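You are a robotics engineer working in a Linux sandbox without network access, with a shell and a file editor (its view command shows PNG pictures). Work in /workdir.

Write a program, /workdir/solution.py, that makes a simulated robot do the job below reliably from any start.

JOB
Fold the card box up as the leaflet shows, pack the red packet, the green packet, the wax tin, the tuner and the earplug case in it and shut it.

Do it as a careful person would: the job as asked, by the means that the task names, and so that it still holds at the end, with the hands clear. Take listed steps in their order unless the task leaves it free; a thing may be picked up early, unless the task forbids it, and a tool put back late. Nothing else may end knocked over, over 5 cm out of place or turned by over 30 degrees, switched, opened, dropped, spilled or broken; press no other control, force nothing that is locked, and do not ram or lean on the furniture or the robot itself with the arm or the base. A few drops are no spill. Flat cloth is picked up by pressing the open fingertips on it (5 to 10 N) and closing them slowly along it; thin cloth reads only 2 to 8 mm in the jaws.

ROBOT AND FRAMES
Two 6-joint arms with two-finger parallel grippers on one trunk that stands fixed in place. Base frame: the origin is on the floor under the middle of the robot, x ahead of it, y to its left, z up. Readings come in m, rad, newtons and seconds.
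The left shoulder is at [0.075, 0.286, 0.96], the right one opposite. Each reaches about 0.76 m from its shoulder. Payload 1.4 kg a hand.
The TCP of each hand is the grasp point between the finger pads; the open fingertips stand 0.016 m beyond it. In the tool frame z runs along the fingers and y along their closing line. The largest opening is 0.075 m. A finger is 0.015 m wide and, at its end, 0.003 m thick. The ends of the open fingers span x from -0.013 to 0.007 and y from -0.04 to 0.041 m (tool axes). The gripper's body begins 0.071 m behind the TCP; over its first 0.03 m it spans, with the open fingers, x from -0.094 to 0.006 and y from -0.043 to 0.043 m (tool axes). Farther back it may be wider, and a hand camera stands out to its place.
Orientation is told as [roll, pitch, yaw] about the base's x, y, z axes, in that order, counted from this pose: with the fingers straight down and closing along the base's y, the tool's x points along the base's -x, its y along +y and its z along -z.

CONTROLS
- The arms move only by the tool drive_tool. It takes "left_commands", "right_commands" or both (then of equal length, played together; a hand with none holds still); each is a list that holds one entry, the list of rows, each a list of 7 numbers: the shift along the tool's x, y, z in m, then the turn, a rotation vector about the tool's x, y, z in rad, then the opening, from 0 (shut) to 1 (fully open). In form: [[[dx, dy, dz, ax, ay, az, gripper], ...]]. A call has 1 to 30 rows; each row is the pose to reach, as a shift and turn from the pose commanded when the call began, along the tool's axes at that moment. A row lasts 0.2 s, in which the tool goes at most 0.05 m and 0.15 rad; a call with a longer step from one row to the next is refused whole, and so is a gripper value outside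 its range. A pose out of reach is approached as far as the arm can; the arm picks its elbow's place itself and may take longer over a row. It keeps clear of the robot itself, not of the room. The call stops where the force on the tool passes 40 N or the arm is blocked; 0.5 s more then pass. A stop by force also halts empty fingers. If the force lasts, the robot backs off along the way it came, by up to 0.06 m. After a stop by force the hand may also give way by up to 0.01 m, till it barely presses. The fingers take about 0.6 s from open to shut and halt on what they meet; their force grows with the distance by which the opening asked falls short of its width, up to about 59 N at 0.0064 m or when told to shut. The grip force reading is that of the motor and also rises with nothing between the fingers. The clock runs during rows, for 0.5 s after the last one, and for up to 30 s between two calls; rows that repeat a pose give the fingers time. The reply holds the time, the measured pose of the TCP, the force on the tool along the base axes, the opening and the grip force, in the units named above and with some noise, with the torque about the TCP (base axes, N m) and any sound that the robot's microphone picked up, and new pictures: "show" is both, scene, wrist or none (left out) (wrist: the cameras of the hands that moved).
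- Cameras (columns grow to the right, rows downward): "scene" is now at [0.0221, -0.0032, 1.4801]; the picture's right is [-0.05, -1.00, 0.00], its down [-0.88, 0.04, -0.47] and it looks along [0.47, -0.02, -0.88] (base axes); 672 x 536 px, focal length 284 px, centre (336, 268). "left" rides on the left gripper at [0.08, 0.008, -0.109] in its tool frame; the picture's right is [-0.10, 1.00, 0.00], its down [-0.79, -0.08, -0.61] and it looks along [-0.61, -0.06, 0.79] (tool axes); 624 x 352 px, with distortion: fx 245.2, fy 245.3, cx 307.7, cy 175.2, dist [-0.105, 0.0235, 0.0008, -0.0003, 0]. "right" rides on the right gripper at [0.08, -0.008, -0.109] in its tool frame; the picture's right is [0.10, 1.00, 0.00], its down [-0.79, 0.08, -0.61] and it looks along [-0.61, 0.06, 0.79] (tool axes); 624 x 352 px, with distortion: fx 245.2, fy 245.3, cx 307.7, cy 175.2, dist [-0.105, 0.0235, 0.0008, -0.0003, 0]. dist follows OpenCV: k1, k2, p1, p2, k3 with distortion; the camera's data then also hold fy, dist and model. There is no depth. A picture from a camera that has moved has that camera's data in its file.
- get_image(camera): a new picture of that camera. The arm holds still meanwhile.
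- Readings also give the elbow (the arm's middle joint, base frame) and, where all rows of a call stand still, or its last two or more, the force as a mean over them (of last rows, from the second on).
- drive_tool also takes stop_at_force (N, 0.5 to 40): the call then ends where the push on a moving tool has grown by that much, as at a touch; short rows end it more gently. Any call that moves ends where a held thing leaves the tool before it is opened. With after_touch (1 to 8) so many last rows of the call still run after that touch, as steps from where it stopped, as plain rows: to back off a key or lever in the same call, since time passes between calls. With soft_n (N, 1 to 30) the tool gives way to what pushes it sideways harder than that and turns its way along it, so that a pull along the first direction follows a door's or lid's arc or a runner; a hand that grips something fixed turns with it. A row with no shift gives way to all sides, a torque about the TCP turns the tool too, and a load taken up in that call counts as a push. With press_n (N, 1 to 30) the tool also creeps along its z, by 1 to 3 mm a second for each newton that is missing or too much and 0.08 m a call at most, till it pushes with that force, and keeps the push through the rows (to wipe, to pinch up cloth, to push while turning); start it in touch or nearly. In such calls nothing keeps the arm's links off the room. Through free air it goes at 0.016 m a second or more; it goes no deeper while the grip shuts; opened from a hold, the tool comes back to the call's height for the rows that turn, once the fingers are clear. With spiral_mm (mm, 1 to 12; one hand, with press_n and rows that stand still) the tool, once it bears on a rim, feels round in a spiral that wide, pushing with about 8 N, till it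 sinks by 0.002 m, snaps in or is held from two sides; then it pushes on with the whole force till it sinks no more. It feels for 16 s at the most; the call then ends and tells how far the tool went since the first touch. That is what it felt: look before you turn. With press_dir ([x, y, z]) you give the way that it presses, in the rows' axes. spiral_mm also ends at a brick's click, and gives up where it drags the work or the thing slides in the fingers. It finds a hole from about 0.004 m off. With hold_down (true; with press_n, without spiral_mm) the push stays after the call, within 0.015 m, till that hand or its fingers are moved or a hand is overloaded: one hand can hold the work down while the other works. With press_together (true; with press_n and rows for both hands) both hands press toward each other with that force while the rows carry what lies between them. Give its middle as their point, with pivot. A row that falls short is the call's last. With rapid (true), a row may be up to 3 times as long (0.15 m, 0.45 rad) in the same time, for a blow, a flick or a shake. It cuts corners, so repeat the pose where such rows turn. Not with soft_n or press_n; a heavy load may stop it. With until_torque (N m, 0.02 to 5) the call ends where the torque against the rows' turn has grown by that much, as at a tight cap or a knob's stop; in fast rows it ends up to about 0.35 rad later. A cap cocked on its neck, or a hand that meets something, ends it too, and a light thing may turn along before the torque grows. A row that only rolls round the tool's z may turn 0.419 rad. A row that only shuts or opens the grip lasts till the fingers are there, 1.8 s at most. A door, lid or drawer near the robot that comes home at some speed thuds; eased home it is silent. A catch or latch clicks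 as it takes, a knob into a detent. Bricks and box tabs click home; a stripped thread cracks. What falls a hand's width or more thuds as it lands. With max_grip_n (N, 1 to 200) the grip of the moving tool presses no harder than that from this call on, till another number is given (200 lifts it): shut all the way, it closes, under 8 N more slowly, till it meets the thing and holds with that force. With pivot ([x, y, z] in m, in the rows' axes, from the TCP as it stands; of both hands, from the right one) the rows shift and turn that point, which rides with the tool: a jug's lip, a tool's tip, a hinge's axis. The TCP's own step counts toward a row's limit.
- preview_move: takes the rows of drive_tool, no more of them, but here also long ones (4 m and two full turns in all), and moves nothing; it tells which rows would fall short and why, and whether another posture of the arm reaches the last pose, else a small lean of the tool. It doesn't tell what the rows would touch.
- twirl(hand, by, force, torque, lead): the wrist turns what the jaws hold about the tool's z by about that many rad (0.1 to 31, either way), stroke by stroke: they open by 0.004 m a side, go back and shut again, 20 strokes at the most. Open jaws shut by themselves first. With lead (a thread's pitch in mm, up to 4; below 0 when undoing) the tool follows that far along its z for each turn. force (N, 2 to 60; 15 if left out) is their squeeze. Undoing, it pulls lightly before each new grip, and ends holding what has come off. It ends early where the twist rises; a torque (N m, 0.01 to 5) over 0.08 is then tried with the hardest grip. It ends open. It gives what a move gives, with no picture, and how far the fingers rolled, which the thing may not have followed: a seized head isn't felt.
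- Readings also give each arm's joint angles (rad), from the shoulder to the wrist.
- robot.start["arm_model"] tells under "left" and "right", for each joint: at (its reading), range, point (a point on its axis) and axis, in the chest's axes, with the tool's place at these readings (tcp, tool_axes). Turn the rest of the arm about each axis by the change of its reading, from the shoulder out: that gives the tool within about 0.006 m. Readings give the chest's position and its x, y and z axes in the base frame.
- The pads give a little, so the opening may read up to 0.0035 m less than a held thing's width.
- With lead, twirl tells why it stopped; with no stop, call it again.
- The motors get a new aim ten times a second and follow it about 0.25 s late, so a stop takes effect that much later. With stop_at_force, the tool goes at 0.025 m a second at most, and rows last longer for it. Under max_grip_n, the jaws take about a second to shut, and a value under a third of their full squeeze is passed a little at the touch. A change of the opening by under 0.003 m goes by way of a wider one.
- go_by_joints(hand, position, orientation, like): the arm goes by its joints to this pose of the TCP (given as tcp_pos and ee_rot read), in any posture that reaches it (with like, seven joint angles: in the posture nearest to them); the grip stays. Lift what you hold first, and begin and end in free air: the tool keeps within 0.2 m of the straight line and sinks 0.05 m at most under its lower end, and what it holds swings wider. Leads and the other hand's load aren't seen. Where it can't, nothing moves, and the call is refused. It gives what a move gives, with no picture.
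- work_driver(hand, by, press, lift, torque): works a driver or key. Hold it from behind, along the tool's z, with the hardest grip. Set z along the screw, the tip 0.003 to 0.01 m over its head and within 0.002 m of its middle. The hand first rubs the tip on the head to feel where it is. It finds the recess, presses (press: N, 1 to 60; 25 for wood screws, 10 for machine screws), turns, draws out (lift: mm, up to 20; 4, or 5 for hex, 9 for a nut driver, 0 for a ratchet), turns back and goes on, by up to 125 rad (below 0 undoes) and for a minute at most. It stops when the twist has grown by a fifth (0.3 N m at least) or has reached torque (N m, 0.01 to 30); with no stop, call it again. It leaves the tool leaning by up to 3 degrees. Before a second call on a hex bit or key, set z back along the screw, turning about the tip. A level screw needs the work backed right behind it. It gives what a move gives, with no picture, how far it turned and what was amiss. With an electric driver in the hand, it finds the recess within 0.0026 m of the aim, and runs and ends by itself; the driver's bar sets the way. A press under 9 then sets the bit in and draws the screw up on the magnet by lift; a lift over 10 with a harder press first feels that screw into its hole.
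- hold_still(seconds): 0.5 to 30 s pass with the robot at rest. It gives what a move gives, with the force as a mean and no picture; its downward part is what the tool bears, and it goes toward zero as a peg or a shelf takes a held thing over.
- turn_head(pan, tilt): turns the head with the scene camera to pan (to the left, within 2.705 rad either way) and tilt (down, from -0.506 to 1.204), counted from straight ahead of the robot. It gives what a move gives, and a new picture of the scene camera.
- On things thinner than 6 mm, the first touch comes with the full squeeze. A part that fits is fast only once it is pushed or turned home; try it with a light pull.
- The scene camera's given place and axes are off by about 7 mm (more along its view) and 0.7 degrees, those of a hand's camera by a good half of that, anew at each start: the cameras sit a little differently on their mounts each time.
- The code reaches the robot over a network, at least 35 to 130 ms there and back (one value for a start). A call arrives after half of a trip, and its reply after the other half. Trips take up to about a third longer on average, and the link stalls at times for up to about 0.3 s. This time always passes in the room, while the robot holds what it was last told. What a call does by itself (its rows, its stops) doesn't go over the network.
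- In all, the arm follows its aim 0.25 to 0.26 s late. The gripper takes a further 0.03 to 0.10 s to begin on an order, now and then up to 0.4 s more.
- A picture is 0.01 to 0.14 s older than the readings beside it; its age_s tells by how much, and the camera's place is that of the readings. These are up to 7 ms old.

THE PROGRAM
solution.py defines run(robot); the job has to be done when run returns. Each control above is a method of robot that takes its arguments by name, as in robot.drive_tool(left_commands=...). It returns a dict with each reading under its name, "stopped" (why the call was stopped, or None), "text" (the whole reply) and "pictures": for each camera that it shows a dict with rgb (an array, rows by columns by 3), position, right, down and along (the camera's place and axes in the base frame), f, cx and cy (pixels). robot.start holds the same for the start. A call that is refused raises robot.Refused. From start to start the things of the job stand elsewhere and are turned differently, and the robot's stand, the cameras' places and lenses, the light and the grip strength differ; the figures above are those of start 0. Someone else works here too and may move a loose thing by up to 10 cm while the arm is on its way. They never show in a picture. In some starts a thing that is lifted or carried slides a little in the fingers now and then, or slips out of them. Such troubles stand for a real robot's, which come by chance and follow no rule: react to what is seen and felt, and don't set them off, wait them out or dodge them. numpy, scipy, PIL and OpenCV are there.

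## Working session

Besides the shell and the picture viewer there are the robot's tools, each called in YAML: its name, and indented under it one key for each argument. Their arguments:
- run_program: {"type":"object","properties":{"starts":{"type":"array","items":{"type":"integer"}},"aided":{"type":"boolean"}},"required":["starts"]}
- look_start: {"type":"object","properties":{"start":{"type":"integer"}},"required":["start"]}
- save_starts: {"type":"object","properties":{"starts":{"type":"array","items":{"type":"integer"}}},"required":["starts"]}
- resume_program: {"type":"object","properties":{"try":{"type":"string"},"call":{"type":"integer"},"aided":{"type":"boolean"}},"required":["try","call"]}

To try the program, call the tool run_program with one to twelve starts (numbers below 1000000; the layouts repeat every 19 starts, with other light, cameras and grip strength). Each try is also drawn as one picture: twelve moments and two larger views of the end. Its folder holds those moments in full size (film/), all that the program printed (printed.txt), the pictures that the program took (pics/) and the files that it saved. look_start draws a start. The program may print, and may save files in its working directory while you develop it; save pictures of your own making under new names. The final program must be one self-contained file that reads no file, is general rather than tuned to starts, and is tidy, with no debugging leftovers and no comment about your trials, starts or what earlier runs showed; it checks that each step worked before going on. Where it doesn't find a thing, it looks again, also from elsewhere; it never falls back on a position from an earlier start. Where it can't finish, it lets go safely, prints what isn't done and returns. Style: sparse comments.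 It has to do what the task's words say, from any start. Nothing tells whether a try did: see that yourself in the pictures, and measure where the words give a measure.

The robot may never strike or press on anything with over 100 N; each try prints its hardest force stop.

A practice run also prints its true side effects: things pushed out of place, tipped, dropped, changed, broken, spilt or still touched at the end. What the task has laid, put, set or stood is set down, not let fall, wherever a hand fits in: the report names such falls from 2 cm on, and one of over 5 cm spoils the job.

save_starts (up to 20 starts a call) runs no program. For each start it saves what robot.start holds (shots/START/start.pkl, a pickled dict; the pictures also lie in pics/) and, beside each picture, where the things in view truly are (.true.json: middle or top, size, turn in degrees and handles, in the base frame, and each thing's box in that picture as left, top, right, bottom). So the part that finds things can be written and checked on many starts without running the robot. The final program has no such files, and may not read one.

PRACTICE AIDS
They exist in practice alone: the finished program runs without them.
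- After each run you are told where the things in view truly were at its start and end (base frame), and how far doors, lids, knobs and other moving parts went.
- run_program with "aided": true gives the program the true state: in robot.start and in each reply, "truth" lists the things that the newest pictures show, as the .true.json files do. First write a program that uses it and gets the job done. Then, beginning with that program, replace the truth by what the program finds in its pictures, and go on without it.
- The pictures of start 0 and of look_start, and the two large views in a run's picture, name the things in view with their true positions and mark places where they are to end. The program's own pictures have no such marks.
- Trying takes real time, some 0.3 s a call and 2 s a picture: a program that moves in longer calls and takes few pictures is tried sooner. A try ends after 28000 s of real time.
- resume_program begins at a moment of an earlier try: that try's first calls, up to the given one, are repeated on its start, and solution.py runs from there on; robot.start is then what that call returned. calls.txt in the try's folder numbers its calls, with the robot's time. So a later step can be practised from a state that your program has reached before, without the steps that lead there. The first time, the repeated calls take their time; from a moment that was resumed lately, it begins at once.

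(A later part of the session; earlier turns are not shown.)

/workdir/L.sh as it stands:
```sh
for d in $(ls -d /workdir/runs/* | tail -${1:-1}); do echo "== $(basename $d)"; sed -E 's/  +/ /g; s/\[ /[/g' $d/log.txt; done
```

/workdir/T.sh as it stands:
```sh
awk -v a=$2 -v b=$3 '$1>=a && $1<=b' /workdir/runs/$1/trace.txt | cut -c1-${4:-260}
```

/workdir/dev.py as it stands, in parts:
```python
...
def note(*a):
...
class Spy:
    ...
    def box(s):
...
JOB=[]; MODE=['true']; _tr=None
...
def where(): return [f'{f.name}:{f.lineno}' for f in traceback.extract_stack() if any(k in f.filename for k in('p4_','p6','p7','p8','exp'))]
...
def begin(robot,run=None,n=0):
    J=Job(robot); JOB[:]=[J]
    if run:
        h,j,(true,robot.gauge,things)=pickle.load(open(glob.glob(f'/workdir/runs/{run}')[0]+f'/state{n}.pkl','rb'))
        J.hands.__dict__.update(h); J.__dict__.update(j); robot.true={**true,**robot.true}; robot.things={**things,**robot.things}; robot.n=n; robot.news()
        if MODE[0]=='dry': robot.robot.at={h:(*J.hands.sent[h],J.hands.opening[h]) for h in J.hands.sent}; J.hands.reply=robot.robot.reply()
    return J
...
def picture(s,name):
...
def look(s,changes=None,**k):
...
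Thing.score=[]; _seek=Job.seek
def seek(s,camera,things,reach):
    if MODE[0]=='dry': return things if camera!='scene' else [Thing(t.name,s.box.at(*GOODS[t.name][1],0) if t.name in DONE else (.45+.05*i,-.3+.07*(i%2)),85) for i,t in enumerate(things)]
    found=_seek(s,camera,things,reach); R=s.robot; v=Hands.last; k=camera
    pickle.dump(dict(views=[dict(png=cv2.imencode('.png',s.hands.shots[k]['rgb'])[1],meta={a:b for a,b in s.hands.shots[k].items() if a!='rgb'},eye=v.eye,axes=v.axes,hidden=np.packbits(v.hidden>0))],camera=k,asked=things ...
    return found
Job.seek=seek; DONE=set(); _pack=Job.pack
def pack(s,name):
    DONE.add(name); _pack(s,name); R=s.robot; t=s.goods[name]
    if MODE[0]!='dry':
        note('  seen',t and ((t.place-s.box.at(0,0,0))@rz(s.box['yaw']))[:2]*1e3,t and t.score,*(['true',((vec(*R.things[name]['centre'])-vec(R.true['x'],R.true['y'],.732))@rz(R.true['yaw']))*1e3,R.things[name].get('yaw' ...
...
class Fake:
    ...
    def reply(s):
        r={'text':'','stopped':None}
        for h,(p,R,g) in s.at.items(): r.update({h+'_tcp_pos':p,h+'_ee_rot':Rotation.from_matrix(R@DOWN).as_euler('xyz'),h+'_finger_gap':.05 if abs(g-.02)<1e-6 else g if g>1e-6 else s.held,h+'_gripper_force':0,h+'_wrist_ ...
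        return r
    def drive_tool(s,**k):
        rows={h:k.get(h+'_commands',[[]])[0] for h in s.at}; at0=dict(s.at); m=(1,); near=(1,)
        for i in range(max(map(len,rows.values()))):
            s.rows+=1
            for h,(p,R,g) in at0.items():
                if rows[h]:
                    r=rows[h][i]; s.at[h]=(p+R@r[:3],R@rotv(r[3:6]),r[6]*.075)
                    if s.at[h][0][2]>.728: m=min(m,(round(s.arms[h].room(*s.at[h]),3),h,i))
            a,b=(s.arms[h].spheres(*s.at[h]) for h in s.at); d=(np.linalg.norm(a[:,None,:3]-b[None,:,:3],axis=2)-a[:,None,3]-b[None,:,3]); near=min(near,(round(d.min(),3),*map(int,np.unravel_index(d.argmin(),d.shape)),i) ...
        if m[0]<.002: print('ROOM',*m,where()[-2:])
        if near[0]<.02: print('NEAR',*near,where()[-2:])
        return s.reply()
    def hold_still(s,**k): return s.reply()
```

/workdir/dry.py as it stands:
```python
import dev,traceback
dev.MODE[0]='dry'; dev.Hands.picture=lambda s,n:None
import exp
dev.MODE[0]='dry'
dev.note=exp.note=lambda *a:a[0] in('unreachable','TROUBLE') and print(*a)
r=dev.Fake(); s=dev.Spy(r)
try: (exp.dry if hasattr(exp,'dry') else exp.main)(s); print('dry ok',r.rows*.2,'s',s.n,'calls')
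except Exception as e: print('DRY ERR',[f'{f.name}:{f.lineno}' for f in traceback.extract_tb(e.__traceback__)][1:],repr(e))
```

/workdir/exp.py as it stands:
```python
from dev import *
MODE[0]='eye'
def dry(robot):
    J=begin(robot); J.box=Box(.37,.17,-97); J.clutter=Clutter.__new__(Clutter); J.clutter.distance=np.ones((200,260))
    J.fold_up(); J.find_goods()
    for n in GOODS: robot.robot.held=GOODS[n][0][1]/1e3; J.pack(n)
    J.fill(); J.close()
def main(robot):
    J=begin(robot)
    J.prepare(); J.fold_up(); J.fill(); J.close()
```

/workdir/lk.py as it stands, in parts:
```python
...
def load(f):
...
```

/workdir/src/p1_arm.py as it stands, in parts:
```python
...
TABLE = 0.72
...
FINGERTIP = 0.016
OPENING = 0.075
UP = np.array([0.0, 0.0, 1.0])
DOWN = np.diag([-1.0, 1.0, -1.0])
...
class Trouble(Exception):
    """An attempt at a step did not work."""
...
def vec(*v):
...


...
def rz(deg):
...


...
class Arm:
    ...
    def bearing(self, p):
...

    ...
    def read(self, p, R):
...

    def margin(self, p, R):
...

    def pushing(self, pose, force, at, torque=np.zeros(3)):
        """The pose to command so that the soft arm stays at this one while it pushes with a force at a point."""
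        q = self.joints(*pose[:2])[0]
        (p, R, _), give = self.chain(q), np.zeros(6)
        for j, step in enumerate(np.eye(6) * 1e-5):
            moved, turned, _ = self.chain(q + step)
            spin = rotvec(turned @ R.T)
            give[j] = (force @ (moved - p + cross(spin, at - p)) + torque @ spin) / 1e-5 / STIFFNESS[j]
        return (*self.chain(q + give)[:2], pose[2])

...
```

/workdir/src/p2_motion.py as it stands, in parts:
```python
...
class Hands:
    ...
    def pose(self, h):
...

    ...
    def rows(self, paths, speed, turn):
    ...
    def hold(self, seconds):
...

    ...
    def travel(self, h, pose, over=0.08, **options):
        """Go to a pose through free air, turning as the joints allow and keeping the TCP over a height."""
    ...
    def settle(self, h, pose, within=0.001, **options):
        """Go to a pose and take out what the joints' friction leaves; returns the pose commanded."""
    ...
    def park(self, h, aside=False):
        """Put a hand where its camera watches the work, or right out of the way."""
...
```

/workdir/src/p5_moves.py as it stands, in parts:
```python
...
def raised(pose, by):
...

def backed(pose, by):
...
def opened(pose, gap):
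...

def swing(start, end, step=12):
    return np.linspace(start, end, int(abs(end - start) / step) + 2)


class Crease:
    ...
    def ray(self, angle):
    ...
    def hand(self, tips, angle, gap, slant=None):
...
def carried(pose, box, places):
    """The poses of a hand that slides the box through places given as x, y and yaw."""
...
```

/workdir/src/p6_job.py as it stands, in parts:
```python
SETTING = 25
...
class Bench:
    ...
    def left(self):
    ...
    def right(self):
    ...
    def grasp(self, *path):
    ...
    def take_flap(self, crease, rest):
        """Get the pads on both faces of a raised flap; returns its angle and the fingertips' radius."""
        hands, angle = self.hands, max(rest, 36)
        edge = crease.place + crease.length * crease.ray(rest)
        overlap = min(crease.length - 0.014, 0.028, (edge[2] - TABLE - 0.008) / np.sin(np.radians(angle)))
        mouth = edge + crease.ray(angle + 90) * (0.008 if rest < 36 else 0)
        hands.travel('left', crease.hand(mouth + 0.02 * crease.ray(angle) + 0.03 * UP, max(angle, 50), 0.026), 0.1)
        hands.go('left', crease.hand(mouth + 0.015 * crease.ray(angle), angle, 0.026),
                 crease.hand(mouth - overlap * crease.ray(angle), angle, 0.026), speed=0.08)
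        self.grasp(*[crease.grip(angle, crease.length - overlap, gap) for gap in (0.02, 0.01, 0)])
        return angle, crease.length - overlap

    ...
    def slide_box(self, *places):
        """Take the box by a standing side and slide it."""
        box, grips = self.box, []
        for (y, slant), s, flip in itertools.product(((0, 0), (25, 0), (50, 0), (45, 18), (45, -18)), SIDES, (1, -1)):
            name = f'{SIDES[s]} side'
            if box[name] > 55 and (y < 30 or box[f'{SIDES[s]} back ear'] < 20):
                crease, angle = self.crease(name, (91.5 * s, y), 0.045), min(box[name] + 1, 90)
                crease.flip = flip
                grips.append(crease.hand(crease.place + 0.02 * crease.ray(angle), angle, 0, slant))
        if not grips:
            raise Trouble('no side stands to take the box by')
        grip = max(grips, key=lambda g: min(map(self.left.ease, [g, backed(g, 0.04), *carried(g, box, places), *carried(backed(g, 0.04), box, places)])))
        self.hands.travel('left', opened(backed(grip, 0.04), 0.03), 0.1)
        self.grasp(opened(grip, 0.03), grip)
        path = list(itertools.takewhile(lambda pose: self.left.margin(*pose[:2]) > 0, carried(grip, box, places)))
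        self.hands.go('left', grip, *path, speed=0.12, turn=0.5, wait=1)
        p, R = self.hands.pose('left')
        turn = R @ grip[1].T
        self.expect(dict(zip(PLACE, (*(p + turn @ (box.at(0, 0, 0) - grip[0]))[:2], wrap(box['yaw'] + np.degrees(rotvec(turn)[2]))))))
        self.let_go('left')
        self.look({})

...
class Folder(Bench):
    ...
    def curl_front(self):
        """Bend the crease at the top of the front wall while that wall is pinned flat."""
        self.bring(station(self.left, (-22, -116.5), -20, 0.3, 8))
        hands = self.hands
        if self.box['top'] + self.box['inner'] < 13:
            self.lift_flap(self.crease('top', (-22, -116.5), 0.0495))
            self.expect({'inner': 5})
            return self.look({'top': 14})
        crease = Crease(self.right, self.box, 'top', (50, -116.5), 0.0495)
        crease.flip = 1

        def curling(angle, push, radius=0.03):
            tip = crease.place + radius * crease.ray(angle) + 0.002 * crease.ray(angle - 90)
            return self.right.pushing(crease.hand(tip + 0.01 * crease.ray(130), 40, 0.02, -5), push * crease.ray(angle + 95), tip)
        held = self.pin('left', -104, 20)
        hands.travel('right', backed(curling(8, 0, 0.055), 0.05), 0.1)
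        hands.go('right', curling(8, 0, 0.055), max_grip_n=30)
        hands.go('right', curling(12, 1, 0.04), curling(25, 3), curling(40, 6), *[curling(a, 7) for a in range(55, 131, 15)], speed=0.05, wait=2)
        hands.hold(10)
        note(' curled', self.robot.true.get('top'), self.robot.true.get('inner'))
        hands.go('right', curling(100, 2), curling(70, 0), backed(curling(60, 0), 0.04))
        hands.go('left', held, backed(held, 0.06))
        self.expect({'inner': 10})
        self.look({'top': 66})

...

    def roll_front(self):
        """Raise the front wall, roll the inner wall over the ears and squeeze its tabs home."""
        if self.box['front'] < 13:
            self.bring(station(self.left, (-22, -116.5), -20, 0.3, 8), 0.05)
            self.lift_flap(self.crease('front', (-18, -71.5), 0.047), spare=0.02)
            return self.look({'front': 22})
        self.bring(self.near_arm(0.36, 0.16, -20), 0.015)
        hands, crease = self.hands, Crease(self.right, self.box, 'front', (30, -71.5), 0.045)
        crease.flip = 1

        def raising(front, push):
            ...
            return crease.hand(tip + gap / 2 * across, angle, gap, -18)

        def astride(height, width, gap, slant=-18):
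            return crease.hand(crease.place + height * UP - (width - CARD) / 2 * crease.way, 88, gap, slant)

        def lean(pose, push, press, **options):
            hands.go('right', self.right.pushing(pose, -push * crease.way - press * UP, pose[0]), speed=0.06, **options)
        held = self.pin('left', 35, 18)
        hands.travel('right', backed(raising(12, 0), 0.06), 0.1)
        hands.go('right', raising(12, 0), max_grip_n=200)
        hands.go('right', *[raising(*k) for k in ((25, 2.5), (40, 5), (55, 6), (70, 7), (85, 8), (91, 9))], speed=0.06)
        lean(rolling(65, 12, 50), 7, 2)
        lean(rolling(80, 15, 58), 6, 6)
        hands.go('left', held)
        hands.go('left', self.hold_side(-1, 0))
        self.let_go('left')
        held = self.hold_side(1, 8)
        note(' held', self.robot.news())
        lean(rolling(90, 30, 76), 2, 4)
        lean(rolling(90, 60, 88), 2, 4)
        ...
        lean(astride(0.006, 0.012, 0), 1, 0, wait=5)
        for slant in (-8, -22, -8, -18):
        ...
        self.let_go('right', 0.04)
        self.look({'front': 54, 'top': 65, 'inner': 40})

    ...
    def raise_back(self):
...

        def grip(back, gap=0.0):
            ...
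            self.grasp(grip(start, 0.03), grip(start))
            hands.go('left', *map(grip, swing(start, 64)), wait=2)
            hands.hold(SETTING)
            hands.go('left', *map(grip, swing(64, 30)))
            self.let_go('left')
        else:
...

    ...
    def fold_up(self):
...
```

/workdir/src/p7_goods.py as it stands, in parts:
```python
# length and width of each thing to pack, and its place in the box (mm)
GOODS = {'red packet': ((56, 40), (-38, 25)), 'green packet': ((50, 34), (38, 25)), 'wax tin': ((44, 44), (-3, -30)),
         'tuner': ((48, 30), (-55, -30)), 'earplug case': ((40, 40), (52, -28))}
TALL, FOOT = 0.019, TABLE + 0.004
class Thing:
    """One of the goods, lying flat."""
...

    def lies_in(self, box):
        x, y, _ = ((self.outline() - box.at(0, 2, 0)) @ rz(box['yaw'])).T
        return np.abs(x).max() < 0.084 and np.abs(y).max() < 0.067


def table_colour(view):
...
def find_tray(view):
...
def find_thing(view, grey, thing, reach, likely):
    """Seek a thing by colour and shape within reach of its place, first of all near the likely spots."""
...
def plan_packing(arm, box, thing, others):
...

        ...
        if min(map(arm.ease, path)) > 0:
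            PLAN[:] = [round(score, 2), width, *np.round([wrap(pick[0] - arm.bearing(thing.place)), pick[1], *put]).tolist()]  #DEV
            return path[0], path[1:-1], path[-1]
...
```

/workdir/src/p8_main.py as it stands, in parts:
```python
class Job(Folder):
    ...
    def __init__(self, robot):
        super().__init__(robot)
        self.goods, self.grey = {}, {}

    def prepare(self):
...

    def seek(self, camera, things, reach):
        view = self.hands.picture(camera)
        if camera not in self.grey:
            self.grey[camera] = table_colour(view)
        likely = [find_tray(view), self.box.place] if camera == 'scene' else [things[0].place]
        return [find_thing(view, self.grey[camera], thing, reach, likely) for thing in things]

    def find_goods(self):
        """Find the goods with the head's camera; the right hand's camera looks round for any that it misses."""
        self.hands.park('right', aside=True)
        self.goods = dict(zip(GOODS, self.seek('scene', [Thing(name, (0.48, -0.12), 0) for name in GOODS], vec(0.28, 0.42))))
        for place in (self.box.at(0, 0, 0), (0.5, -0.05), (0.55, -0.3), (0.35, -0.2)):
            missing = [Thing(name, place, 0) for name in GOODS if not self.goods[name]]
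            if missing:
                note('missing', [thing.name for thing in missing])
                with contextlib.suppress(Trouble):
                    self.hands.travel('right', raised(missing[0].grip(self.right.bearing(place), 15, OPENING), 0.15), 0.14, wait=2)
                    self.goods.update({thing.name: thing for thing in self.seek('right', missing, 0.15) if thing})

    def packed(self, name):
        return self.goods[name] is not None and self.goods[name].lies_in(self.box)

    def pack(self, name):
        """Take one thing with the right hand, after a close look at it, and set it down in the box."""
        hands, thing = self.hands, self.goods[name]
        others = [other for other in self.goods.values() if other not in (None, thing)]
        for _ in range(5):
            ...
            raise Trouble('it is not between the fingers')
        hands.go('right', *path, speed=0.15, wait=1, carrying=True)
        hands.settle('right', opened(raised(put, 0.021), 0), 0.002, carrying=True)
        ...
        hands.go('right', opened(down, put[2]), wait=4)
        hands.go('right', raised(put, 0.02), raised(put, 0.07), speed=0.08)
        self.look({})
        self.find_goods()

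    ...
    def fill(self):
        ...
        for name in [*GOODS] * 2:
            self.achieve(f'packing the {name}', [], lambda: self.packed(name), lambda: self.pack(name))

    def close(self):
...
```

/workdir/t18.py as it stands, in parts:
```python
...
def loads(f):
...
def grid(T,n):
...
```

```bash
cd /workdir; python3 - <<'E'
p='/workdir/src/p8_main.py'; s=open(p).read()
a=s.index('    def seek'); b=s.index('    def pack(')
s=s[:a]+'''    def seek(self, camera, things, reach):
        view = self.hands.picture(camera)
        if camera not in self.grey:
            self.grey[camera] = table_colour(view)
        likely = find_tray(view) if camera == 'scene' else things[0].place
        return [find_thing(view, self.grey[camera], thing, reach, [likely] + [self.box.place] * (thing.name in self.taken))
                for thing in things]

    def find_goods(self):
        """Find the goods with the head's camera; the right hand's camera looks round for any that it misses."""
        self.hands.park('right', aside=True)
        for name, thing in zip(GOODS, self.seek('scene', [Thing(name, (0.48, -0.12), 0) for name in GOODS], vec(0.28, 0.42))):
            if not self.packed(name) or thing and np.linalg.norm(thing.place - self.goods[name].place) < 0.06:
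                self.goods[name] = thing
        for place in (self.box.at(0, -30, 0), (0.45, -0.08), (0.52, -0.3), (0.35, -0.2)):
            missing = [Thing(name, place, 0) for name in GOODS if not self.goods[name]]
            if missing:
                note('missing', [thing.name for thing in missing])
                with contextlib.suppress(Trouble):
                    self.hands.travel('right', raised(missing[0].grip(self.right.bearing(place), 25, OPENING), 0.12), 0.14, wait=2)
                    self.goods.update({thing.name: thing for thing in self.seek('right', missing, 0.17) if thing})

    def packed(self, name):
        return name in self.taken and self.goods[name] is not None and self.goods[name].lies_in(self.box)

'''+s[b:]
s=s.replace("self.goods, self.grey = {}, {}","self.goods, self.grey, self.taken = {}, {}, set()")
s=s.replace("        hands.go('right', *path, speed=0.15","        self.taken.add(name)\n        hands.go('right', *path, speed=0.15")
s=s.replace("""raised(put, 0.07), speed=0.08)
""","""raised(put, 0.06), speed=0.08)
        hands.go('right', opened(raised(put, 0.06), OPENING), wait=2)
        self.goods[name], = self.seek('right', [Thing(name, put[0], 0)], 0.05)
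        note('  left at', self.goods[name] and (self.goods[name].place - self.box.at(0, 0, 0)) @ rz(self.box['yaw']) * 1e3, self.goods[name] and self.goods[name].score)
""")
open(p,'w').write(s)
p='/workdir/src/p7_goods.py'; s=open(p).read()
s=s.replace("(-38, 25)","(-39, 27)").replace("(38, 25)","(37, 27)").replace("(-3, -30)","(-4, -27)").replace("(-55, -30)","(-55, -27)").replace("(52, -28)","(51, -26)").replace("[round(score, 2), width,","[round(float(score), 2), float(width),")
open(p,'w').write(s)
p='/workdir/src/p5_moves.py'; s=open(p).read()
s=s.replace('''def swing(start''','''def off_table(pose):
    p, R, gap = pose
    lowest = p[2] + FINGERTIP * R[2, 2] - 0.007 * abs(R[2, 0]) - (gap / 2 + 0.003) * abs(R[2, 1])
    return raised(pose, max(0, TABLE + 0.002 - lowest))


def swing(start''')
open(p,'w').write(s)
p='/workdir/src/p1_arm.py'; s=open(p).read()
s=s.replace('''    def pushing(''','''    def as_far_as(self, poses):
        """The part of a path that is in reach."""
        return list(itertools.takewhile(lambda pose: self.margin(*pose[:2]) > 0, poses))

    def pushing(''')
open(p,'w').write(s)
p='/workdir/src/p6_job.py'; s=open(p).read()
s=s.replace("path = list(itertools.takewhile(lambda pose: self.left.margin(*pose[:2]) > 0, carried(grip, box, places)))\n        self.hands.go('left', grip, *path,","self.hands.go('left', grip, *self.left.as_far_as(carried(grip, box, places)),")
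s=s.replace("""                 crease.hand(mouth - overlap * crease.ray(angle), angle, 0.026), speed=0.08)
        self.grasp(*[crease.grip(angle, crease.length - overlap, gap) for gap in (0.02, 0.01, 0)])""","""                 off_table(crease.hand(mouth - 0.004 * crease.ray(angle), angle, 0.026)),
                 off_table(crease.hand(mouth - overlap * crease.ray(angle), angle, 0.022)), speed=0.06)
        self.grasp(*[off_table(crease.grip(angle, crease.length - overlap, gap)) for gap in (0.016, 0.008, 0)])""")
s=s.replace("""            hands.go('left', *map(grip, swing(start, 64)), wait=2)
            hands.hold(SETTING)
            hands.go('left', *map(grip, swing(64, 30)))
""","""            arc = self.left.as_far_as(map(grip, swing(30, 64, 4)))
            hands.go('left', *map(grip, swing(start, 30)), *arc, wait=2)
            hands.hold(SETTING)
            hands.go('left', *arc[::-1], grip(30))
""")
s=s.replace("""        hands.go('right', *[raising(*k) for k in ((25, 2.5), (40, 5), (55, 6), (70, 7), (85, 8), (91, 9))], speed=0.06)
""","""        hands.go('right', *[raising(a, np.interp(a - rest, (2, 18, 66), (2.5, 5, 7.8))) for a in swing(rest + 2, 88, 16)], speed=0.06)
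        if np.linalg.norm(hands.pose('right')[0] - raising(88, 0)[0]) > 0.028:
            raise Trouble('the finger slid off the front wall')
""")
s=s.replace("""        crease.flip = 1

        def raising(front, push):
            tip = crease.place + 0.038 * crease.ray(front)""","""        crease.flip, rest = 1, max(22, self.box['front'])

        def raising(front, push):
            tip = crease.place + np.interp(rest, (22, 35), (0.038, 0.033)) * crease.ray(front)""")
s=s.replace("backed(raising(12, 0), 0.06), 0.1)\n        hands.go('right', raising(12, 0)","backed(raising(rest - 10, 0), 0.06), 0.1)\n        hands.go('right', raising(rest - 10, 0)")
s=s.replace('''    def roll_front(self):
        """Raise the front wall, roll the inner wall over the ears and squeeze its tabs home."""
''','''    def seat_front(self):
        """Press on the standing double wall until its tabs drop into their slots, squeezing it again if need be."""
        hands, crease = self.hands, self.crease('front', (0, -68))

        def over(height, gap, turn=0):
            return crease.place + (height + FINGERTIP) * UP, rz(self.box['yaw'] + turn) @ DOWN, gap
        if self.further['front']:
            hands.travel('left', over(0.06, 0.04), 0.1)
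            hands.go('left', over(0.008, 0.04), speed=0.06, max_grip_n=200)
            hands.go('left', over(0.008, 0), wait=6)
            hands.go('left', *[over(0.008, 0.04)] * 4, over(0.06, 0.04))
        self.further['front'] += 1
        ridge = over(0.046, 0.07, -90)
        hands.travel('left', raised(ridge, 0.02), 0.1)
        hands.go('left', ridge, self.left.pushing(ridge, -18 * UP, ridge[0]), speed=0.04, wait=4)
        hands.go('left', ridge, raised(ridge, 0.04), speed=0.08)
        self.look()

    def roll_front(self):
        """Raise the front wall, roll the inner wall over the ears and squeeze its tabs home."""
        if self.box['front'] > 72:
            return self.seat_front()
''')
s=s.replace("self.look({'front': 54, 'top': 65, 'inner': 40})","self.look({'front': 88, 'top': 72, 'inner': 105})")
open(p,'w').write(s)
p='/workdir/dev.py'; s=open(p).read()
s=s.replace("""    def hold_still(s,**k): return s.reply()""","""    def hold_still(s,**k): return s.reply()
    def go_by_joints(s,**k): return s.reply()""")
open(p,'w').write(s)
E
sed -i 's/^    J.fold_up(); J.find_goods()/    J.hands.pose=lambda h:J.hands.aim(h)[:2]; J.hands.clicks=2; J.fold_up(); J.box=J.box.changed(dict(x=.36,y=.17,yaw=-20)); J.seat_front(); J.seat_front(); J.box=J.box.changed(dict(x=.33,y=.15,yaw=-5)); J.find_goods()/' exp.py; python3 dry.py
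```

```text
ROOM 0.001 left 3 ['fold_flap:175', 'let_go:156']
dry ok 625.0 s 329 calls
```

```bash
cd /workdir; sed -i 's/ J.hands.clicks=2;//' exp.py; python3 - <<'E'
p='/workdir/exp.py'; s=open(p).read()
s=s[:s.index('def main')]+'''def main(robot):
    J=begin(robot,*FROM)
    if not FROM: J.prepare()
    J.fold_up(); J.fill(); J.close()
FROM=('077_start4',267)
'''
open(p,'w').write(s)
E
python3 dry.py
```

```text
TROUBLE the finger slid off the front wall ['achieve:32', 'roll_front:344']
locking the front wall: the finger slid off the front wall
TROUBLE the finger slid off the front wall ['achieve:32', 'roll_front:344']
locking the front wall: the finger slid off the front wall
TROUBLE the finger slid off the front wall ['achieve:32', 'roll_front:344']
locking the front wall: the finger slid off the front wall
TROUBLE the finger slid off the front wall ['achieve:32', 'roll_front:344']
locking the front wall: the finger slid off the front wall
TROUBLE the finger slid off the front wall ['achieve:32', 'roll_front:344']
locking the front wall: the finger slid off the front wall
TROUBLE the finger slid off the front wall ['achieve:32', 'roll_front:344']
locking the front wall: the finger slid off the front wall
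TROUBLE the finger slid off the front wall ['achieve:32', 'roll_front:344']
locking the front wall: the finger slid off the front wall
DRY ERR ['dry:5', 'fold_up:460', 'achieve:38'] Failure('locking the front wall')
```

resume_program:
  try: "077_start4"
  call: 267
  aided: true

```text
start 4: the program ran to its end; ended at 681 s after 0 calls; force stops 0; side effects: none; picture: runs/078_start4/film.png
truly, at the start (base frame, m): card box middle [0.444, 0.169, 0.721], turned -102.0 degrees; red packet middle [0.593, -0.152, 0.734], turned -20.0 degrees; card box inside top [0.446, 0.168, 0.723], turned -102.0 degrees; green packet middle [0.677, -0.182, 0.734], turned -20.0 degrees; wax tin middle [0.568, -0.217, 0.734], turned -20.0 degrees; tuner middle [0.652, -0.247, 0.734], turned -20.0 degrees; earplug case middle [0.587, -0.296, 0.734], turned -20.0 degrees; card box right front ear middle [0.326, 0.077, 0.721], turned to -0.0 degrees (shut 90.0, open 0.0); card box inner wall middle [0.302, 0.198, 0.721], turned to 0.0 degrees (shut 90.0, open 0.0); card box wall top middle [0.326, 0.193, 0.721], turned to -0.0 degrees (shut 90.0, open 0.0); card box right side middle [0.421, 0.057, 0.721], turned to 0.0 degrees (shut 90.0, open 0.0); card box front wall middle [0.352, 0.188, 0.721], turned to -0.0 degrees (shut 90.0, open 0.0); card box right back ear middle [0.513, 0.038, 0.721], turned to 0.0 degrees (shut 90.0, open 0.0); card box left front ear middle [0.372, 0.3, 0.721], turned to -0.0 degrees (shut 90.0, open 0.0); card box back wall middle [0.536, 0.15, 0.721], turned to -0.0 degrees (shut 90.0, open 0.0); card box left side middle [0.467, 0.28, 0.721], turned to 0.0 degrees (shut 90.0, open 0.0)
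truly, at the end (base frame, m): card box middle [0.366, 0.169, 0.721], turned -20.0 degrees; red packet middle [0.593, -0.152, 0.734], turned -20.0 degrees; card box inside top [0.367, 0.17, 0.723], turned -20.0 degrees; green packet middle [0.677, -0.182, 0.734], turned -20.0 degrees; wax tin middle [0.568, -0.217, 0.734], turned -20.0 degrees; tuner middle [0.652, -0.247, 0.734], turned -20.0 degrees; earplug case middle [0.587, -0.296, 0.734], turned -20.0 degrees; card box left lid wing middle [0.332, 0.379, 0.722], turned to 0.1 degrees (shut 90.0, open 0.0); card box left back ear middle [0.312, 0.288, 0.744], turned to 1.0 degrees (shut 90.0, open 0.0); card box lid flap middle [0.458, 0.42, 0.722], turned to -0.0 degrees (shut 90.0, open 0.0); card box lid middle [0.429, 0.341, 0.722], turned to 0.0 degrees (shut 90.0, open 0.0); card box back wall middle [0.398, 0.257, 0.721], turned to -0.0 degrees (shut 90.0, open 0.0); card box left side middle [0.28, 0.2, 0.744], turned to 89.1 degrees (shut 90.0, open 0.0); card box wall top middle [0.343, 0.104, 0.768], turned to 70.0 degrees (shut 90.0, open 0.0); card box right lid wing middle [0.528, 0.308, 0.722], turned to 0.5 degrees (shut 90.0, open 0.0); card box right back ear middle [0.484, 0.225, 0.744], turned to -0.1 degrees (shut 90.0, open 0.0)
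truly, parts that move: card box right front ear turns from 90 (shut) to 0 (open) degrees: -0 at the start, -6.1 to 127.4 on the way, 89.6 at the end; card box inner wall turns from 90 (shut) to 0 (open) degrees: 0 at the start, 0 to 111.6 on the way, 107.8 at the end; card box wall top turns from 90 (shut) to 0 (open) degrees: -0 at the start, -0 to 102.2 on the way, 70 at the end; card box right side turns from 90 (shut) to 0 (open) degrees: 0 at the start, -0.1 to 138.7 on the way, 90.4 at the end; card box front wall turns from 90 (shut) to 0 (open) degrees: -0 at the start, -0.2 to 94.4 on the way, 89.7 at the end; card box right back ear turns from 90 (shut) to 0 (open) degrees: 0 at the start, -6.3 to 0.4 on the way, -0.1 at the end; card box left front ear turns from 90 (shut) to 0 (open) degrees: -0 at the start, -5.5 to 129.7 on the way, 89.6 at the end; card box back wall turns from 90 (shut) to 0 (open) degrees: -0 at the start, -1.6 to 1.2 on the way, -0 at the end
```

```bash
cd /workdir; sh L.sh 1 | cut -c1-150 | tr '\n' '|'
```

```text
== 078_start4|ERR ['__init__:7', '__init__:12'] KeyError('right')|END 0 calls 439 s wall 1 s cpu|
```

```bash
cd /workdir; python3 - <<'E'
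p='/workdir/dev.py'; s=open(p).read()
s=s.replace("    J=Job(robot); JOB[:]=[J]\n","    if run: robot.start={**robot.start,'pictures':pickle.load(open('/workdir/shots/0/start.pkl','rb'))['pictures']}\n    J=Job(robot); JOB[:]=[J]\n")
s=s.replace("        if m[0]<.002: print","        if 'roll_front' in where()[-1] and len(rows['right'])>8 and abs(rows['right'][0][6]-.07/.075)<1e-6 and rows['right'][-1][2]<.05: p,R,g=s.at['right']; s.lag=rz(JOB[0].box['yaw'])@vec(0,.03,.04)\n        else: s.lag=0\n        if m[0]<.002: print").replace("r.update({h+'_tcp_pos':p,","r.update({h+'_tcp_pos':p-getattr(s,'lag',0)*(h=='right'),")
open(p,'w').write(s)
E
python3 dry.py | tail -5
```

```text
TROUBLE the finger slid off the front wall ['achieve:32', 'roll_front:344']
locking the front wall: the finger slid off the front wall
TROUBLE the finger slid off the front wall ['achieve:32', 'roll_front:344']
locking the front wall: the finger slid off the front wall
DRY ERR ['dry:5', 'fold_up:460', 'achieve:38'] Failure('locking the front wall')
```

resume_program:
  try: "077_start4"
  call: 267
  aided: true

```text
start 4: the program ran to its end; ended at 1671 s after 398 calls; force stops 0; side effects: goods tray was pushed out of place; picture: runs/079_start4/film.png
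truly, at the start (base frame, m): card box middle [0.444, 0.169, 0.721], turned -102.0 degrees; red packet middle [0.593, -0.152, 0.734], turned -20.0 degrees; card box inside top [0.446, 0.168, 0.723], turned -102.0 degrees; green packet middle [0.677, -0.182, 0.734], turned -20.0 degrees; wax tin middle [0.568, -0.217, 0.734], turned -20.0 degrees; tuner middle [0.652, -0.247, 0.734], turned -20.0 degrees; earplug case middle [0.587, -0.296, 0.734], turned -20.0 degrees; card box right front ear middle [0.326, 0.077, 0.721], turned to -0.0 degrees (shut 90.0, open 0.0); card box inner wall middle [0.302, 0.198, 0.721], turned to 0.0 degrees (shut 90.0, open 0.0); card box wall top middle [0.326, 0.193, 0.721], turned to -0.0 degrees (shut 90.0, open 0.0); card box right side middle [0.421, 0.057, 0.721], turned to 0.0 degrees (shut 90.0, open 0.0); card box front wall middle [0.352, 0.188, 0.721], turned to -0.0 degrees (shut 90.0, open 0.0); card box right back ear middle [0.513, 0.038, 0.721], turned to 0.0 degrees (shut 90.0, open 0.0); card box left front ear middle [0.372, 0.3, 0.721], turned to -0.0 degrees (shut 90.0, open 0.0); card box back wall middle [0.536, 0.15, 0.721], turned to -0.0 degrees (shut 90.0, open 0.0); card box left side middle [0.467, 0.28, 0.721], turned to 0.0 degrees (shut 90.0, open 0.0)
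truly, at the end (base frame, m): card box inside top [0.33, 0.129, 0.723], turned -2.0 degrees; card box wall top middle [0.328, 0.059, 0.767], turned to 86.0 degrees (shut 90.0, open 0.0); card box front wall middle [0.327, 0.055, 0.744], turned to 89.4 degrees (shut 90.0, open 0.0); card box back wall middle [0.332, 0.2, 0.744], turned to 87.4 degrees (shut 90.0, open 0.0); card box inner wall middle [0.328, 0.063, 0.745], turned to 93.1 degrees (shut 90.0, open 0.0); card box lid flap middle [0.328, 0.067, 0.743], turned to 84.6 degrees (shut 90.0, open 0.0); card box lid middle [0.33, 0.134, 0.764], turned to 95.1 degrees (shut 90.0, open 0.0); card box left side middle [0.238, 0.13, 0.744], turned to 89.7 degrees (shut 90.0, open 0.0); card box left lid wing middle [0.243, 0.135, 0.747], turned to 89.3 degrees (shut 90.0, open 0.0); goods tray middle [0.563, -0.13, 0.726], turned -6.0 degrees; card box right side middle [0.421, 0.124, 0.744], turned to 89.7 degrees (shut 90.0, open 0.0)
truly, parts that move: card box right front ear turns from 90 (shut) to 0 (open) degrees: -0 at the start, -0 to -0 on the way, -0 at the end; card box inner wall turns from 90 (shut) to 0 (open) degrees: 0 at the start, 0 to 107.8 on the way, 93.1 at the end; card box wall top turns from 90 (shut) to 0 (open) degrees: -0 at the start, -0 to 86.1 on the way, 86 at the end; card box right side turns from 90 (shut) to 0 (open) degrees: 0 at the start, 0 to 91.2 on the way, 89.7 at the end; card box front wall turns from 90 (shut) to 0 (open) degrees: -0 at the start, -0 to 90 on the way, 89.4 at the end; card box right back ear turns from 90 (shut) to 0 (open) degrees: 0 at the start, -0.1 to 149.9 on the way, 89.4 at the end; card box left front ear turns from 90 (shut) to 0 (open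) degrees: -0 at the start, -0 to 89.6 on the way, 89.6 at the end; card box back wall turns from 90 (shut) to 0 (open) degrees: -0 at the start, -0.4 to 90.6 on the way, 87.4 at the end
```

```bash
cd /workdir; sh L.sh 1 | cut -c1-150 | tr '\n' '|'
```

```text
== 079_start4|@267 locking the front wall| > !top+15|@274 locking the front wall| > inner=93 top=86|@285 flap| > x=415 y=117 yaw=11| lift 55.0 33| > flap=22|@308 flap| bent 82.7| > flap=41|@318 flap| bent 119.0| > flap=70|@329 right wing| > x=557 y=220 yaw=90| lift 55.0 33| > rw=24|@352 right wing| bent 83.2| > rw=41|@362 right wing| bent 150.1| > rw=90|@373 left wing| > x=582 y=192 yaw=70| lift 55.0 33| > lw=22|@397 left wing| bent 82.7| > lw=41|@407 left wing| bent 150.5| > lw=90|@418 right back ear| > x=455 y=175 yaw=1| > x=316 y=163 yaw=-68| swung 145.7| > y=156 rbe=87 ?rbe84|@444 right back ear| swung 149.9| > y=148 rbe=90 ?rbe92|@454 left back ear| swung 163.0| > lbe=98|@464 back| > x=333 yaw=-7| > y=135 back=24|@487 back| up 89.5 8.5| > x=326 y=122 yaw=-2 back=44|@502 packing the red packet| red p [0.91, 1.92] [582. -150.] 159 [1.12, 0.04, -37.0, 25.0, 88.0, 25.0]| red p [0.85, 1.7] [589. -154.] 162 [1.11, 0.04, -33.0, 30.0, 88.0, 30.0]| grip 39.6 21.1 [0.8 -1. 0.5]| put 39.6 [1.4 -1.1 1.1]| left at [-38. 20. 4.] [0.86, 1.62]| > | seen [-38.1 19.3] [0.97, 1.57] true [-36.7 18.7 0. ] 89.0|@525 packing the green packet| green [0.9, 1.15] [666. -179.] 159 [0.49, 0.034, -32.0, 45.0, 88.0, 45.0]| green [0.82, 1.33] [677. -185.] 159 [0.34, 0.034, -32.0, 45.0, 88.0, 45.0]| grip 33.7 21.4 [2. 0.8 3. ]| put 33.7 [-0.9 0.4 1.8]| left at [36.8 21.7 4. ] [0.88, 1.56]| > | seen [37.4 20.6] [0.96, 1.59] true [38.3 19.4 0. ] 91.0|@549 packing the wax tin| wax t [0.95, 1.89] [507. -124.] 0 [1.17, 0.044, -51.0, 10.0, 89.0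, 10.0]| wax t [0.95, 1.85] [510. -127.] 0 [1.17, 0.044, -51.0, 10.0, 89.0, 10.0]| grip 42.8 21.2 [0. -0.2 -0.2]| put 42.8 [1. -0.5 -0.3]| left at [-3. -28.8 4. ] [0.94, 1.52]| > | seen [0.4 -29.3] [0.96, 1.57] true [-1. -29.1 0. ] 114.0|@572 packing the tuner| tuner [0.83, 1.47] [595. -132.] 177 [1.11, 0.03, -20.0, 30.0, 88.0, 30.0]| tuner [0.8, 1.37] [600. -136.] 174 [1.11, 0.03, -23.0, 30.0, 88.0, 30.0]| grip 29.3 21.4 [0.8 0.2 0.5]| put 29.5 [6.7 10.5 3.1]| left at [-53.8 -5. 4. ] [0.73, 1.21]| > | seen [-54.4 -32.8] [0.73, 0.92] true [-53.5 -29.8 8. ] 88.0|@599 packing the earplug case| earpl [0.83, 1.58] [543. -195.] 78 [0.54, 0.04, -24.0, 30.0, 88.0, 30.0]| earpl [0.85, 1.65] [548. -200.] 84 [0.54, 0.04, -18.0, 30.0, 88.0, 30.0]| grip 39.8 21.9 [0.5 0.2 0.5]| put 39.8 [1.3 -0.4 1. ]| left at [52.9 -30.9 4. ] [0.49, 0.81]| > | seen [47.9 -30.6] [0.74, 1.54] true [50.1 -29.3 0. ] 89.0|@622 packing the tuner| tuner [0.74, 0.87] [245. 90.] 84 [0.99, 0.03, 22.0, 15.0, 89.0, 15.0]| tuner [0.69, 1.12] [262. 104.] 87 [0.25, 0.03, 26.0, 15.0, 89.0, 15.0]| grip 29.5 21.5 [0.5 -0.4 -0.1]| put 29.5 [1.8 -0.1 1.1]| left at [-52.1 -24.1 4. ] [0.73, 0.98]| > | seen [-64.1 -34.3] [0.74, 0.99] true [-50.9 -31.8 0. ] 88.0|@644 shutting the lid| pushed back=89 lid=65 flap=114| > lbe=90 lid=95 flap=85 !y+7 !back+8|END 665 calls 718 s wall 53 s cpu|
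```

```bash
cd /workdir; sh T.sh 079_start4 526 537 150; ls runs/079_start4/film; python3 - <<'E'
from t18 import *
T=[]
for f in sorted(glob.glob('runs/079_start4/seek*.pkl'))[3:7]:
    v,d=loads(f); print(f,d['things']['goods tray']['centre'] if 'goods tray' in d['things'] else '',d['things']['wax tin']['centre']); T.append(v.raw[:352,:624,::-1] if d['camera']=='right' else cv2.resize(v.raw[150:326,230:542,::-1],None,fx=2,fy=2))
grid(T,2)
E
```

```text
526 pack:53 r(365,-287,76) e(3,3,8) F(4,2,2) g74.4/0 
528 pack:57 r(377,-293,70) e(4,3,6) F(10,3,-1) g51.3/0 
529 pack:58 r(374,-294,39) e(1,2,6) F(-4,-1,1) g49.7/0 
530 pack:58 r(372,-296,30) e(0,1,2) F(-3,-2,0) g49.7/0 
531 pack:58 r(372,-295,31) e(0,2,0) F(-10,-3,2) g49.7/0 
532 pack:58 r(373,-296,31) e(0,1,-1) F(9,3,-2) g49.7/0 
533 pack:59 r(371,-296,14) e(-1,-0,1) F(-10,-3,2) g49.7/0 
534 pack:60 r(375,-295,16) e(2,1,3) F(-0,1,1) g33.7/21 
535 pack:65 r(38,25,71) e(1,-2,2) F(-2,-2,1) g33.7/22 
536 pack:66 r(38,26,37) e(1,-1,3) F(-0,-0,1) g33.7/21 
537 pack:66 r(36,26,33) e(-0,-2,1) F(-1,-1,1) g33.7/21 
00_680s.png
01_758s.png
02_825s.png
03_937s.png
04_978s.png
05_1088s.png
06_1240s.png
07_1377s.png
08_1449s.png
09_1527s.png
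10_1569s.png
11_1671s.png
runs/079_start4/seek525.pkl [0.61, -0.232, 0.726] [0.568, -0.217, 0.734]
runs/079_start4/seek527.pkl [0.61, -0.232, 0.726] [0.568, -0.217, 0.734]
runs/079_start4/seek543.pkl [0.61, -0.232, 0.726] [0.518, -0.125, 0.734]
runs/079_start4/seek549.pkl [0.61, -0.232, 0.726] [0.518, -0.125, 0.734]
```

View /workdir/view/m.png

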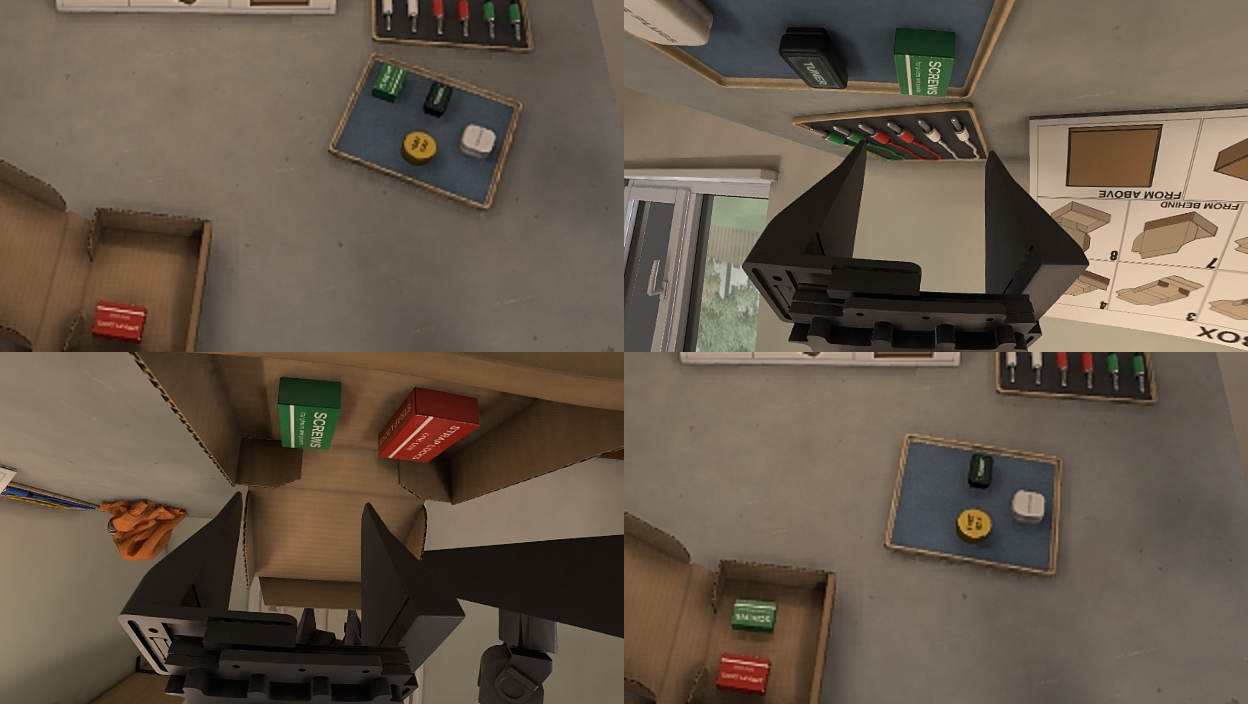

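```bash
cd /workdir; python3 - <<'E'
p='/workdir/src/p8_main.py'; s=open(p).read()
s=s.replace("self.goods, self.grey, self.taken = {}, {}, set()","self.goods, self.grey, self.taken, self.packed = {}, {}, set(), set()")
a=s.index('    def find_goods'); b=s.index('    def pack(')
s=s[:a]+'''    def sighted(self, name, thing):
        if thing and name in self.taken and thing.lies_in(self.box, 0.02 * (name in self.packed)):
            self.packed.add(name)
        elif thing:
            self.packed.discard(name)
        if thing or name not in self.packed:
            self.goods[name] = thing

    def find_goods(self):
        """Find the goods with the head's camera; the right hand's camera looks round for any that it misses."""
        self.hands.park('right', aside=True)
        for name, thing in zip(GOODS, self.seek('scene', [Thing(name, (0.48, -0.12), 0) for name in GOODS], vec(0.28, 0.42))):
            self.sighted(name, thing)
        for place in (self.box.at(0, -30, 0), (0.45, -0.08), (0.52, -0.3), (0.35, -0.2)):
            missing = [Thing(name, place, 0) for name in GOODS if not self.goods[name]]
            if missing:
                note('missing', [thing.name for thing in missing])
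                with contextlib.suppress(Trouble):
                    self.hands.travel('right', raised(missing[0].grip(self.right.bearing(place), 25, OPENING), 0.12), 0.14, wait=2)
                    for thing in filter(None, self.seek('right', missing, 0.17)):
                        self.sighted(thing.name, thing)

'''+s[b:]
s=s.replace("self.goods[name], = self.seek('right', [Thing(name, put[0], 0)], 0.05)","self.sighted(name, *self.seek('right', [Thing(name, put[0], 0)], 0.05))")
s=s.replace("lambda: self.packed(name)","lambda: name in self.packed")
s=s.replace("        hands.go('right', *path, speed=0.15, wait=1, carrying=True)","        hands.settle('right', path[0], 0.004, carrying=True)\n        hands.go('right', *path[1:], speed=0.07, wait=1, carrying=True)")
open(p,'w').write(s)
p='/workdir/src/p7_goods.py'; s=open(p).read()
s=s.replace("(-39, 27)","(-40, 30)").replace("(37, 27)","(36, 32)").replace("(-4, -27)","(2, -28)").replace("(-55, -27)","(54, -27)").replace("(51, -26)","(-53, -30)")
s=s.replace("def lies_in(self, box):","def lies_in(self, box, slack):").replace("< 0.084 and np.abs(y).max() < 0.067","< 0.084 + slack and np.abs(y).max() < 0.067 + slack")
open(p,'w').write(s)
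p='/workdir/dev.py'; s=open(p).read()
a=s.index("        if 'roll_front' in where()[-1]"); b=s.index("        else: s.lag=0")
s=s[:a]+"        if 'swing(rest + 2' in ''.join(traceback.format_stack()): s.lag=rz(JOB[0].box['yaw'])@vec(0,.03,.04)\n"+s[b:]
open(p,'w').write(s)
p='/workdir/t17.py'; s=open(p).read()
a=s.index("    for n in GOODS:\n        t=find"); b=s.index("    t1=time")
open(p,'w').write(s[:a]+s[b:])
E
sed -i "s/^FROM=.*/FROM=()/" exp.py; python3 t17.py | sed -n '1p;3p;5p;11p;19p'; python3 dry.py | tail -5
```

```text
0 | 1.1 w40 -20,20>85,20 | 1.1 w34 -24,30>85,30 | 1.2 w44 3,15>85,15 | 1.1 w30 -32,20>85,20 | 1.1 w40 -36,15>85,15
2 | 1.1 w40 -88,20>85,20 | 1.1 w34 -99,30>85,30 | 1.2 w44 62,10>85,10 | 1.1 w30 82,20>85,20 | 1.0 w40 -3,25>85,25
4 | 1.1 w40 -35,30>85,30 | 0.4 w34 -30,45>85,45 | 1.1 w44 31,20>85,20 | 0.9 w30 -25,40>85,35 | 1.0 w40 -20,20>85,20
10 | 1.1 w40 35,20>85,20 | 1.1 w34 29,30>85,30 | 1.2 w44 11,10>85,10 | 1.1 w30 35,30>85,30 | 0.8 w40 43,35>85,35
18 | 1.1 w40 61,20>85,20 | 1.1 w34 73,30>85,30 | 1.2 w44 85,10>85,10 | 1.1 w30 69,20>85,20 | 1.1 w40 55,15>85,15
TROUBLE the finger slid off the front wall ['achieve:32', 'roll_front:344']
locking the front wall: the finger slid off the front wall
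TROUBLE the finger slid off the front wall ['achieve:32', 'roll_front:344']
locking the front wall: the finger slid off the front wall
DRY ERR ['dry:5', 'fold_up:460', 'achieve:38'] Failure('locking the front wall')
```

```bash
cd /workdir; sed -i 's/J.hands.pose=lambda h:J.hands.aim(h)\[:2\]; //' exp.py; python3 dry.py | tail -5; cat > S.sh <<'E'
for d in $(ls -d /workdir/runs/* | tail -${1:-1}); do echo "== $(basename $d): $(grep '^@' $d/log.txt | cut -d' ' -f2- | sed -E 's/packing the //; s/ the (top of the )?front wall//' | uniq -c | awk '{n=$1; $1=""; k=substr($0,2); e=1; if(k~/side|bending|locking|^back/) e=2; if(k~/flap|wing/) e=3; if(n!=e) printf "%s x%d, ",k,n}') flats $(grep -c ^flat $d/log.txt)"; grep -E 'TROUBLE|ERR|unreach|missing' $d/log.txt | sed -E 's/  +/ /g; s/the force on the tool passed its limit a?/FORCE/' | cut -c1-150 | uniq -c | head -8; echo $(grep '  seen' $d/log.txt | sed -E 's/.*true//; s/\.[0-9]? */ /g; s/ +/ /g; s/\[ /[/; s/ \]/]/') '|' $(tail -3 $d/log.txt | grep -v ERR); done
E
```

```text
ROOM 0.001 left 3 ['fold_flap:175', 'let_go:156']
unreachable (0, 1, array([294.4, 200.3, 794.2]), array([ 64.9,  81.4,  13.8,  70.8,  84.9, -19.5]))
DRY ERR ['dry:6', 'pack:108', 'pack:72', 'settle:123', 'go:96', 'move:58'] Trouble('the right hand cannot reach')
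```

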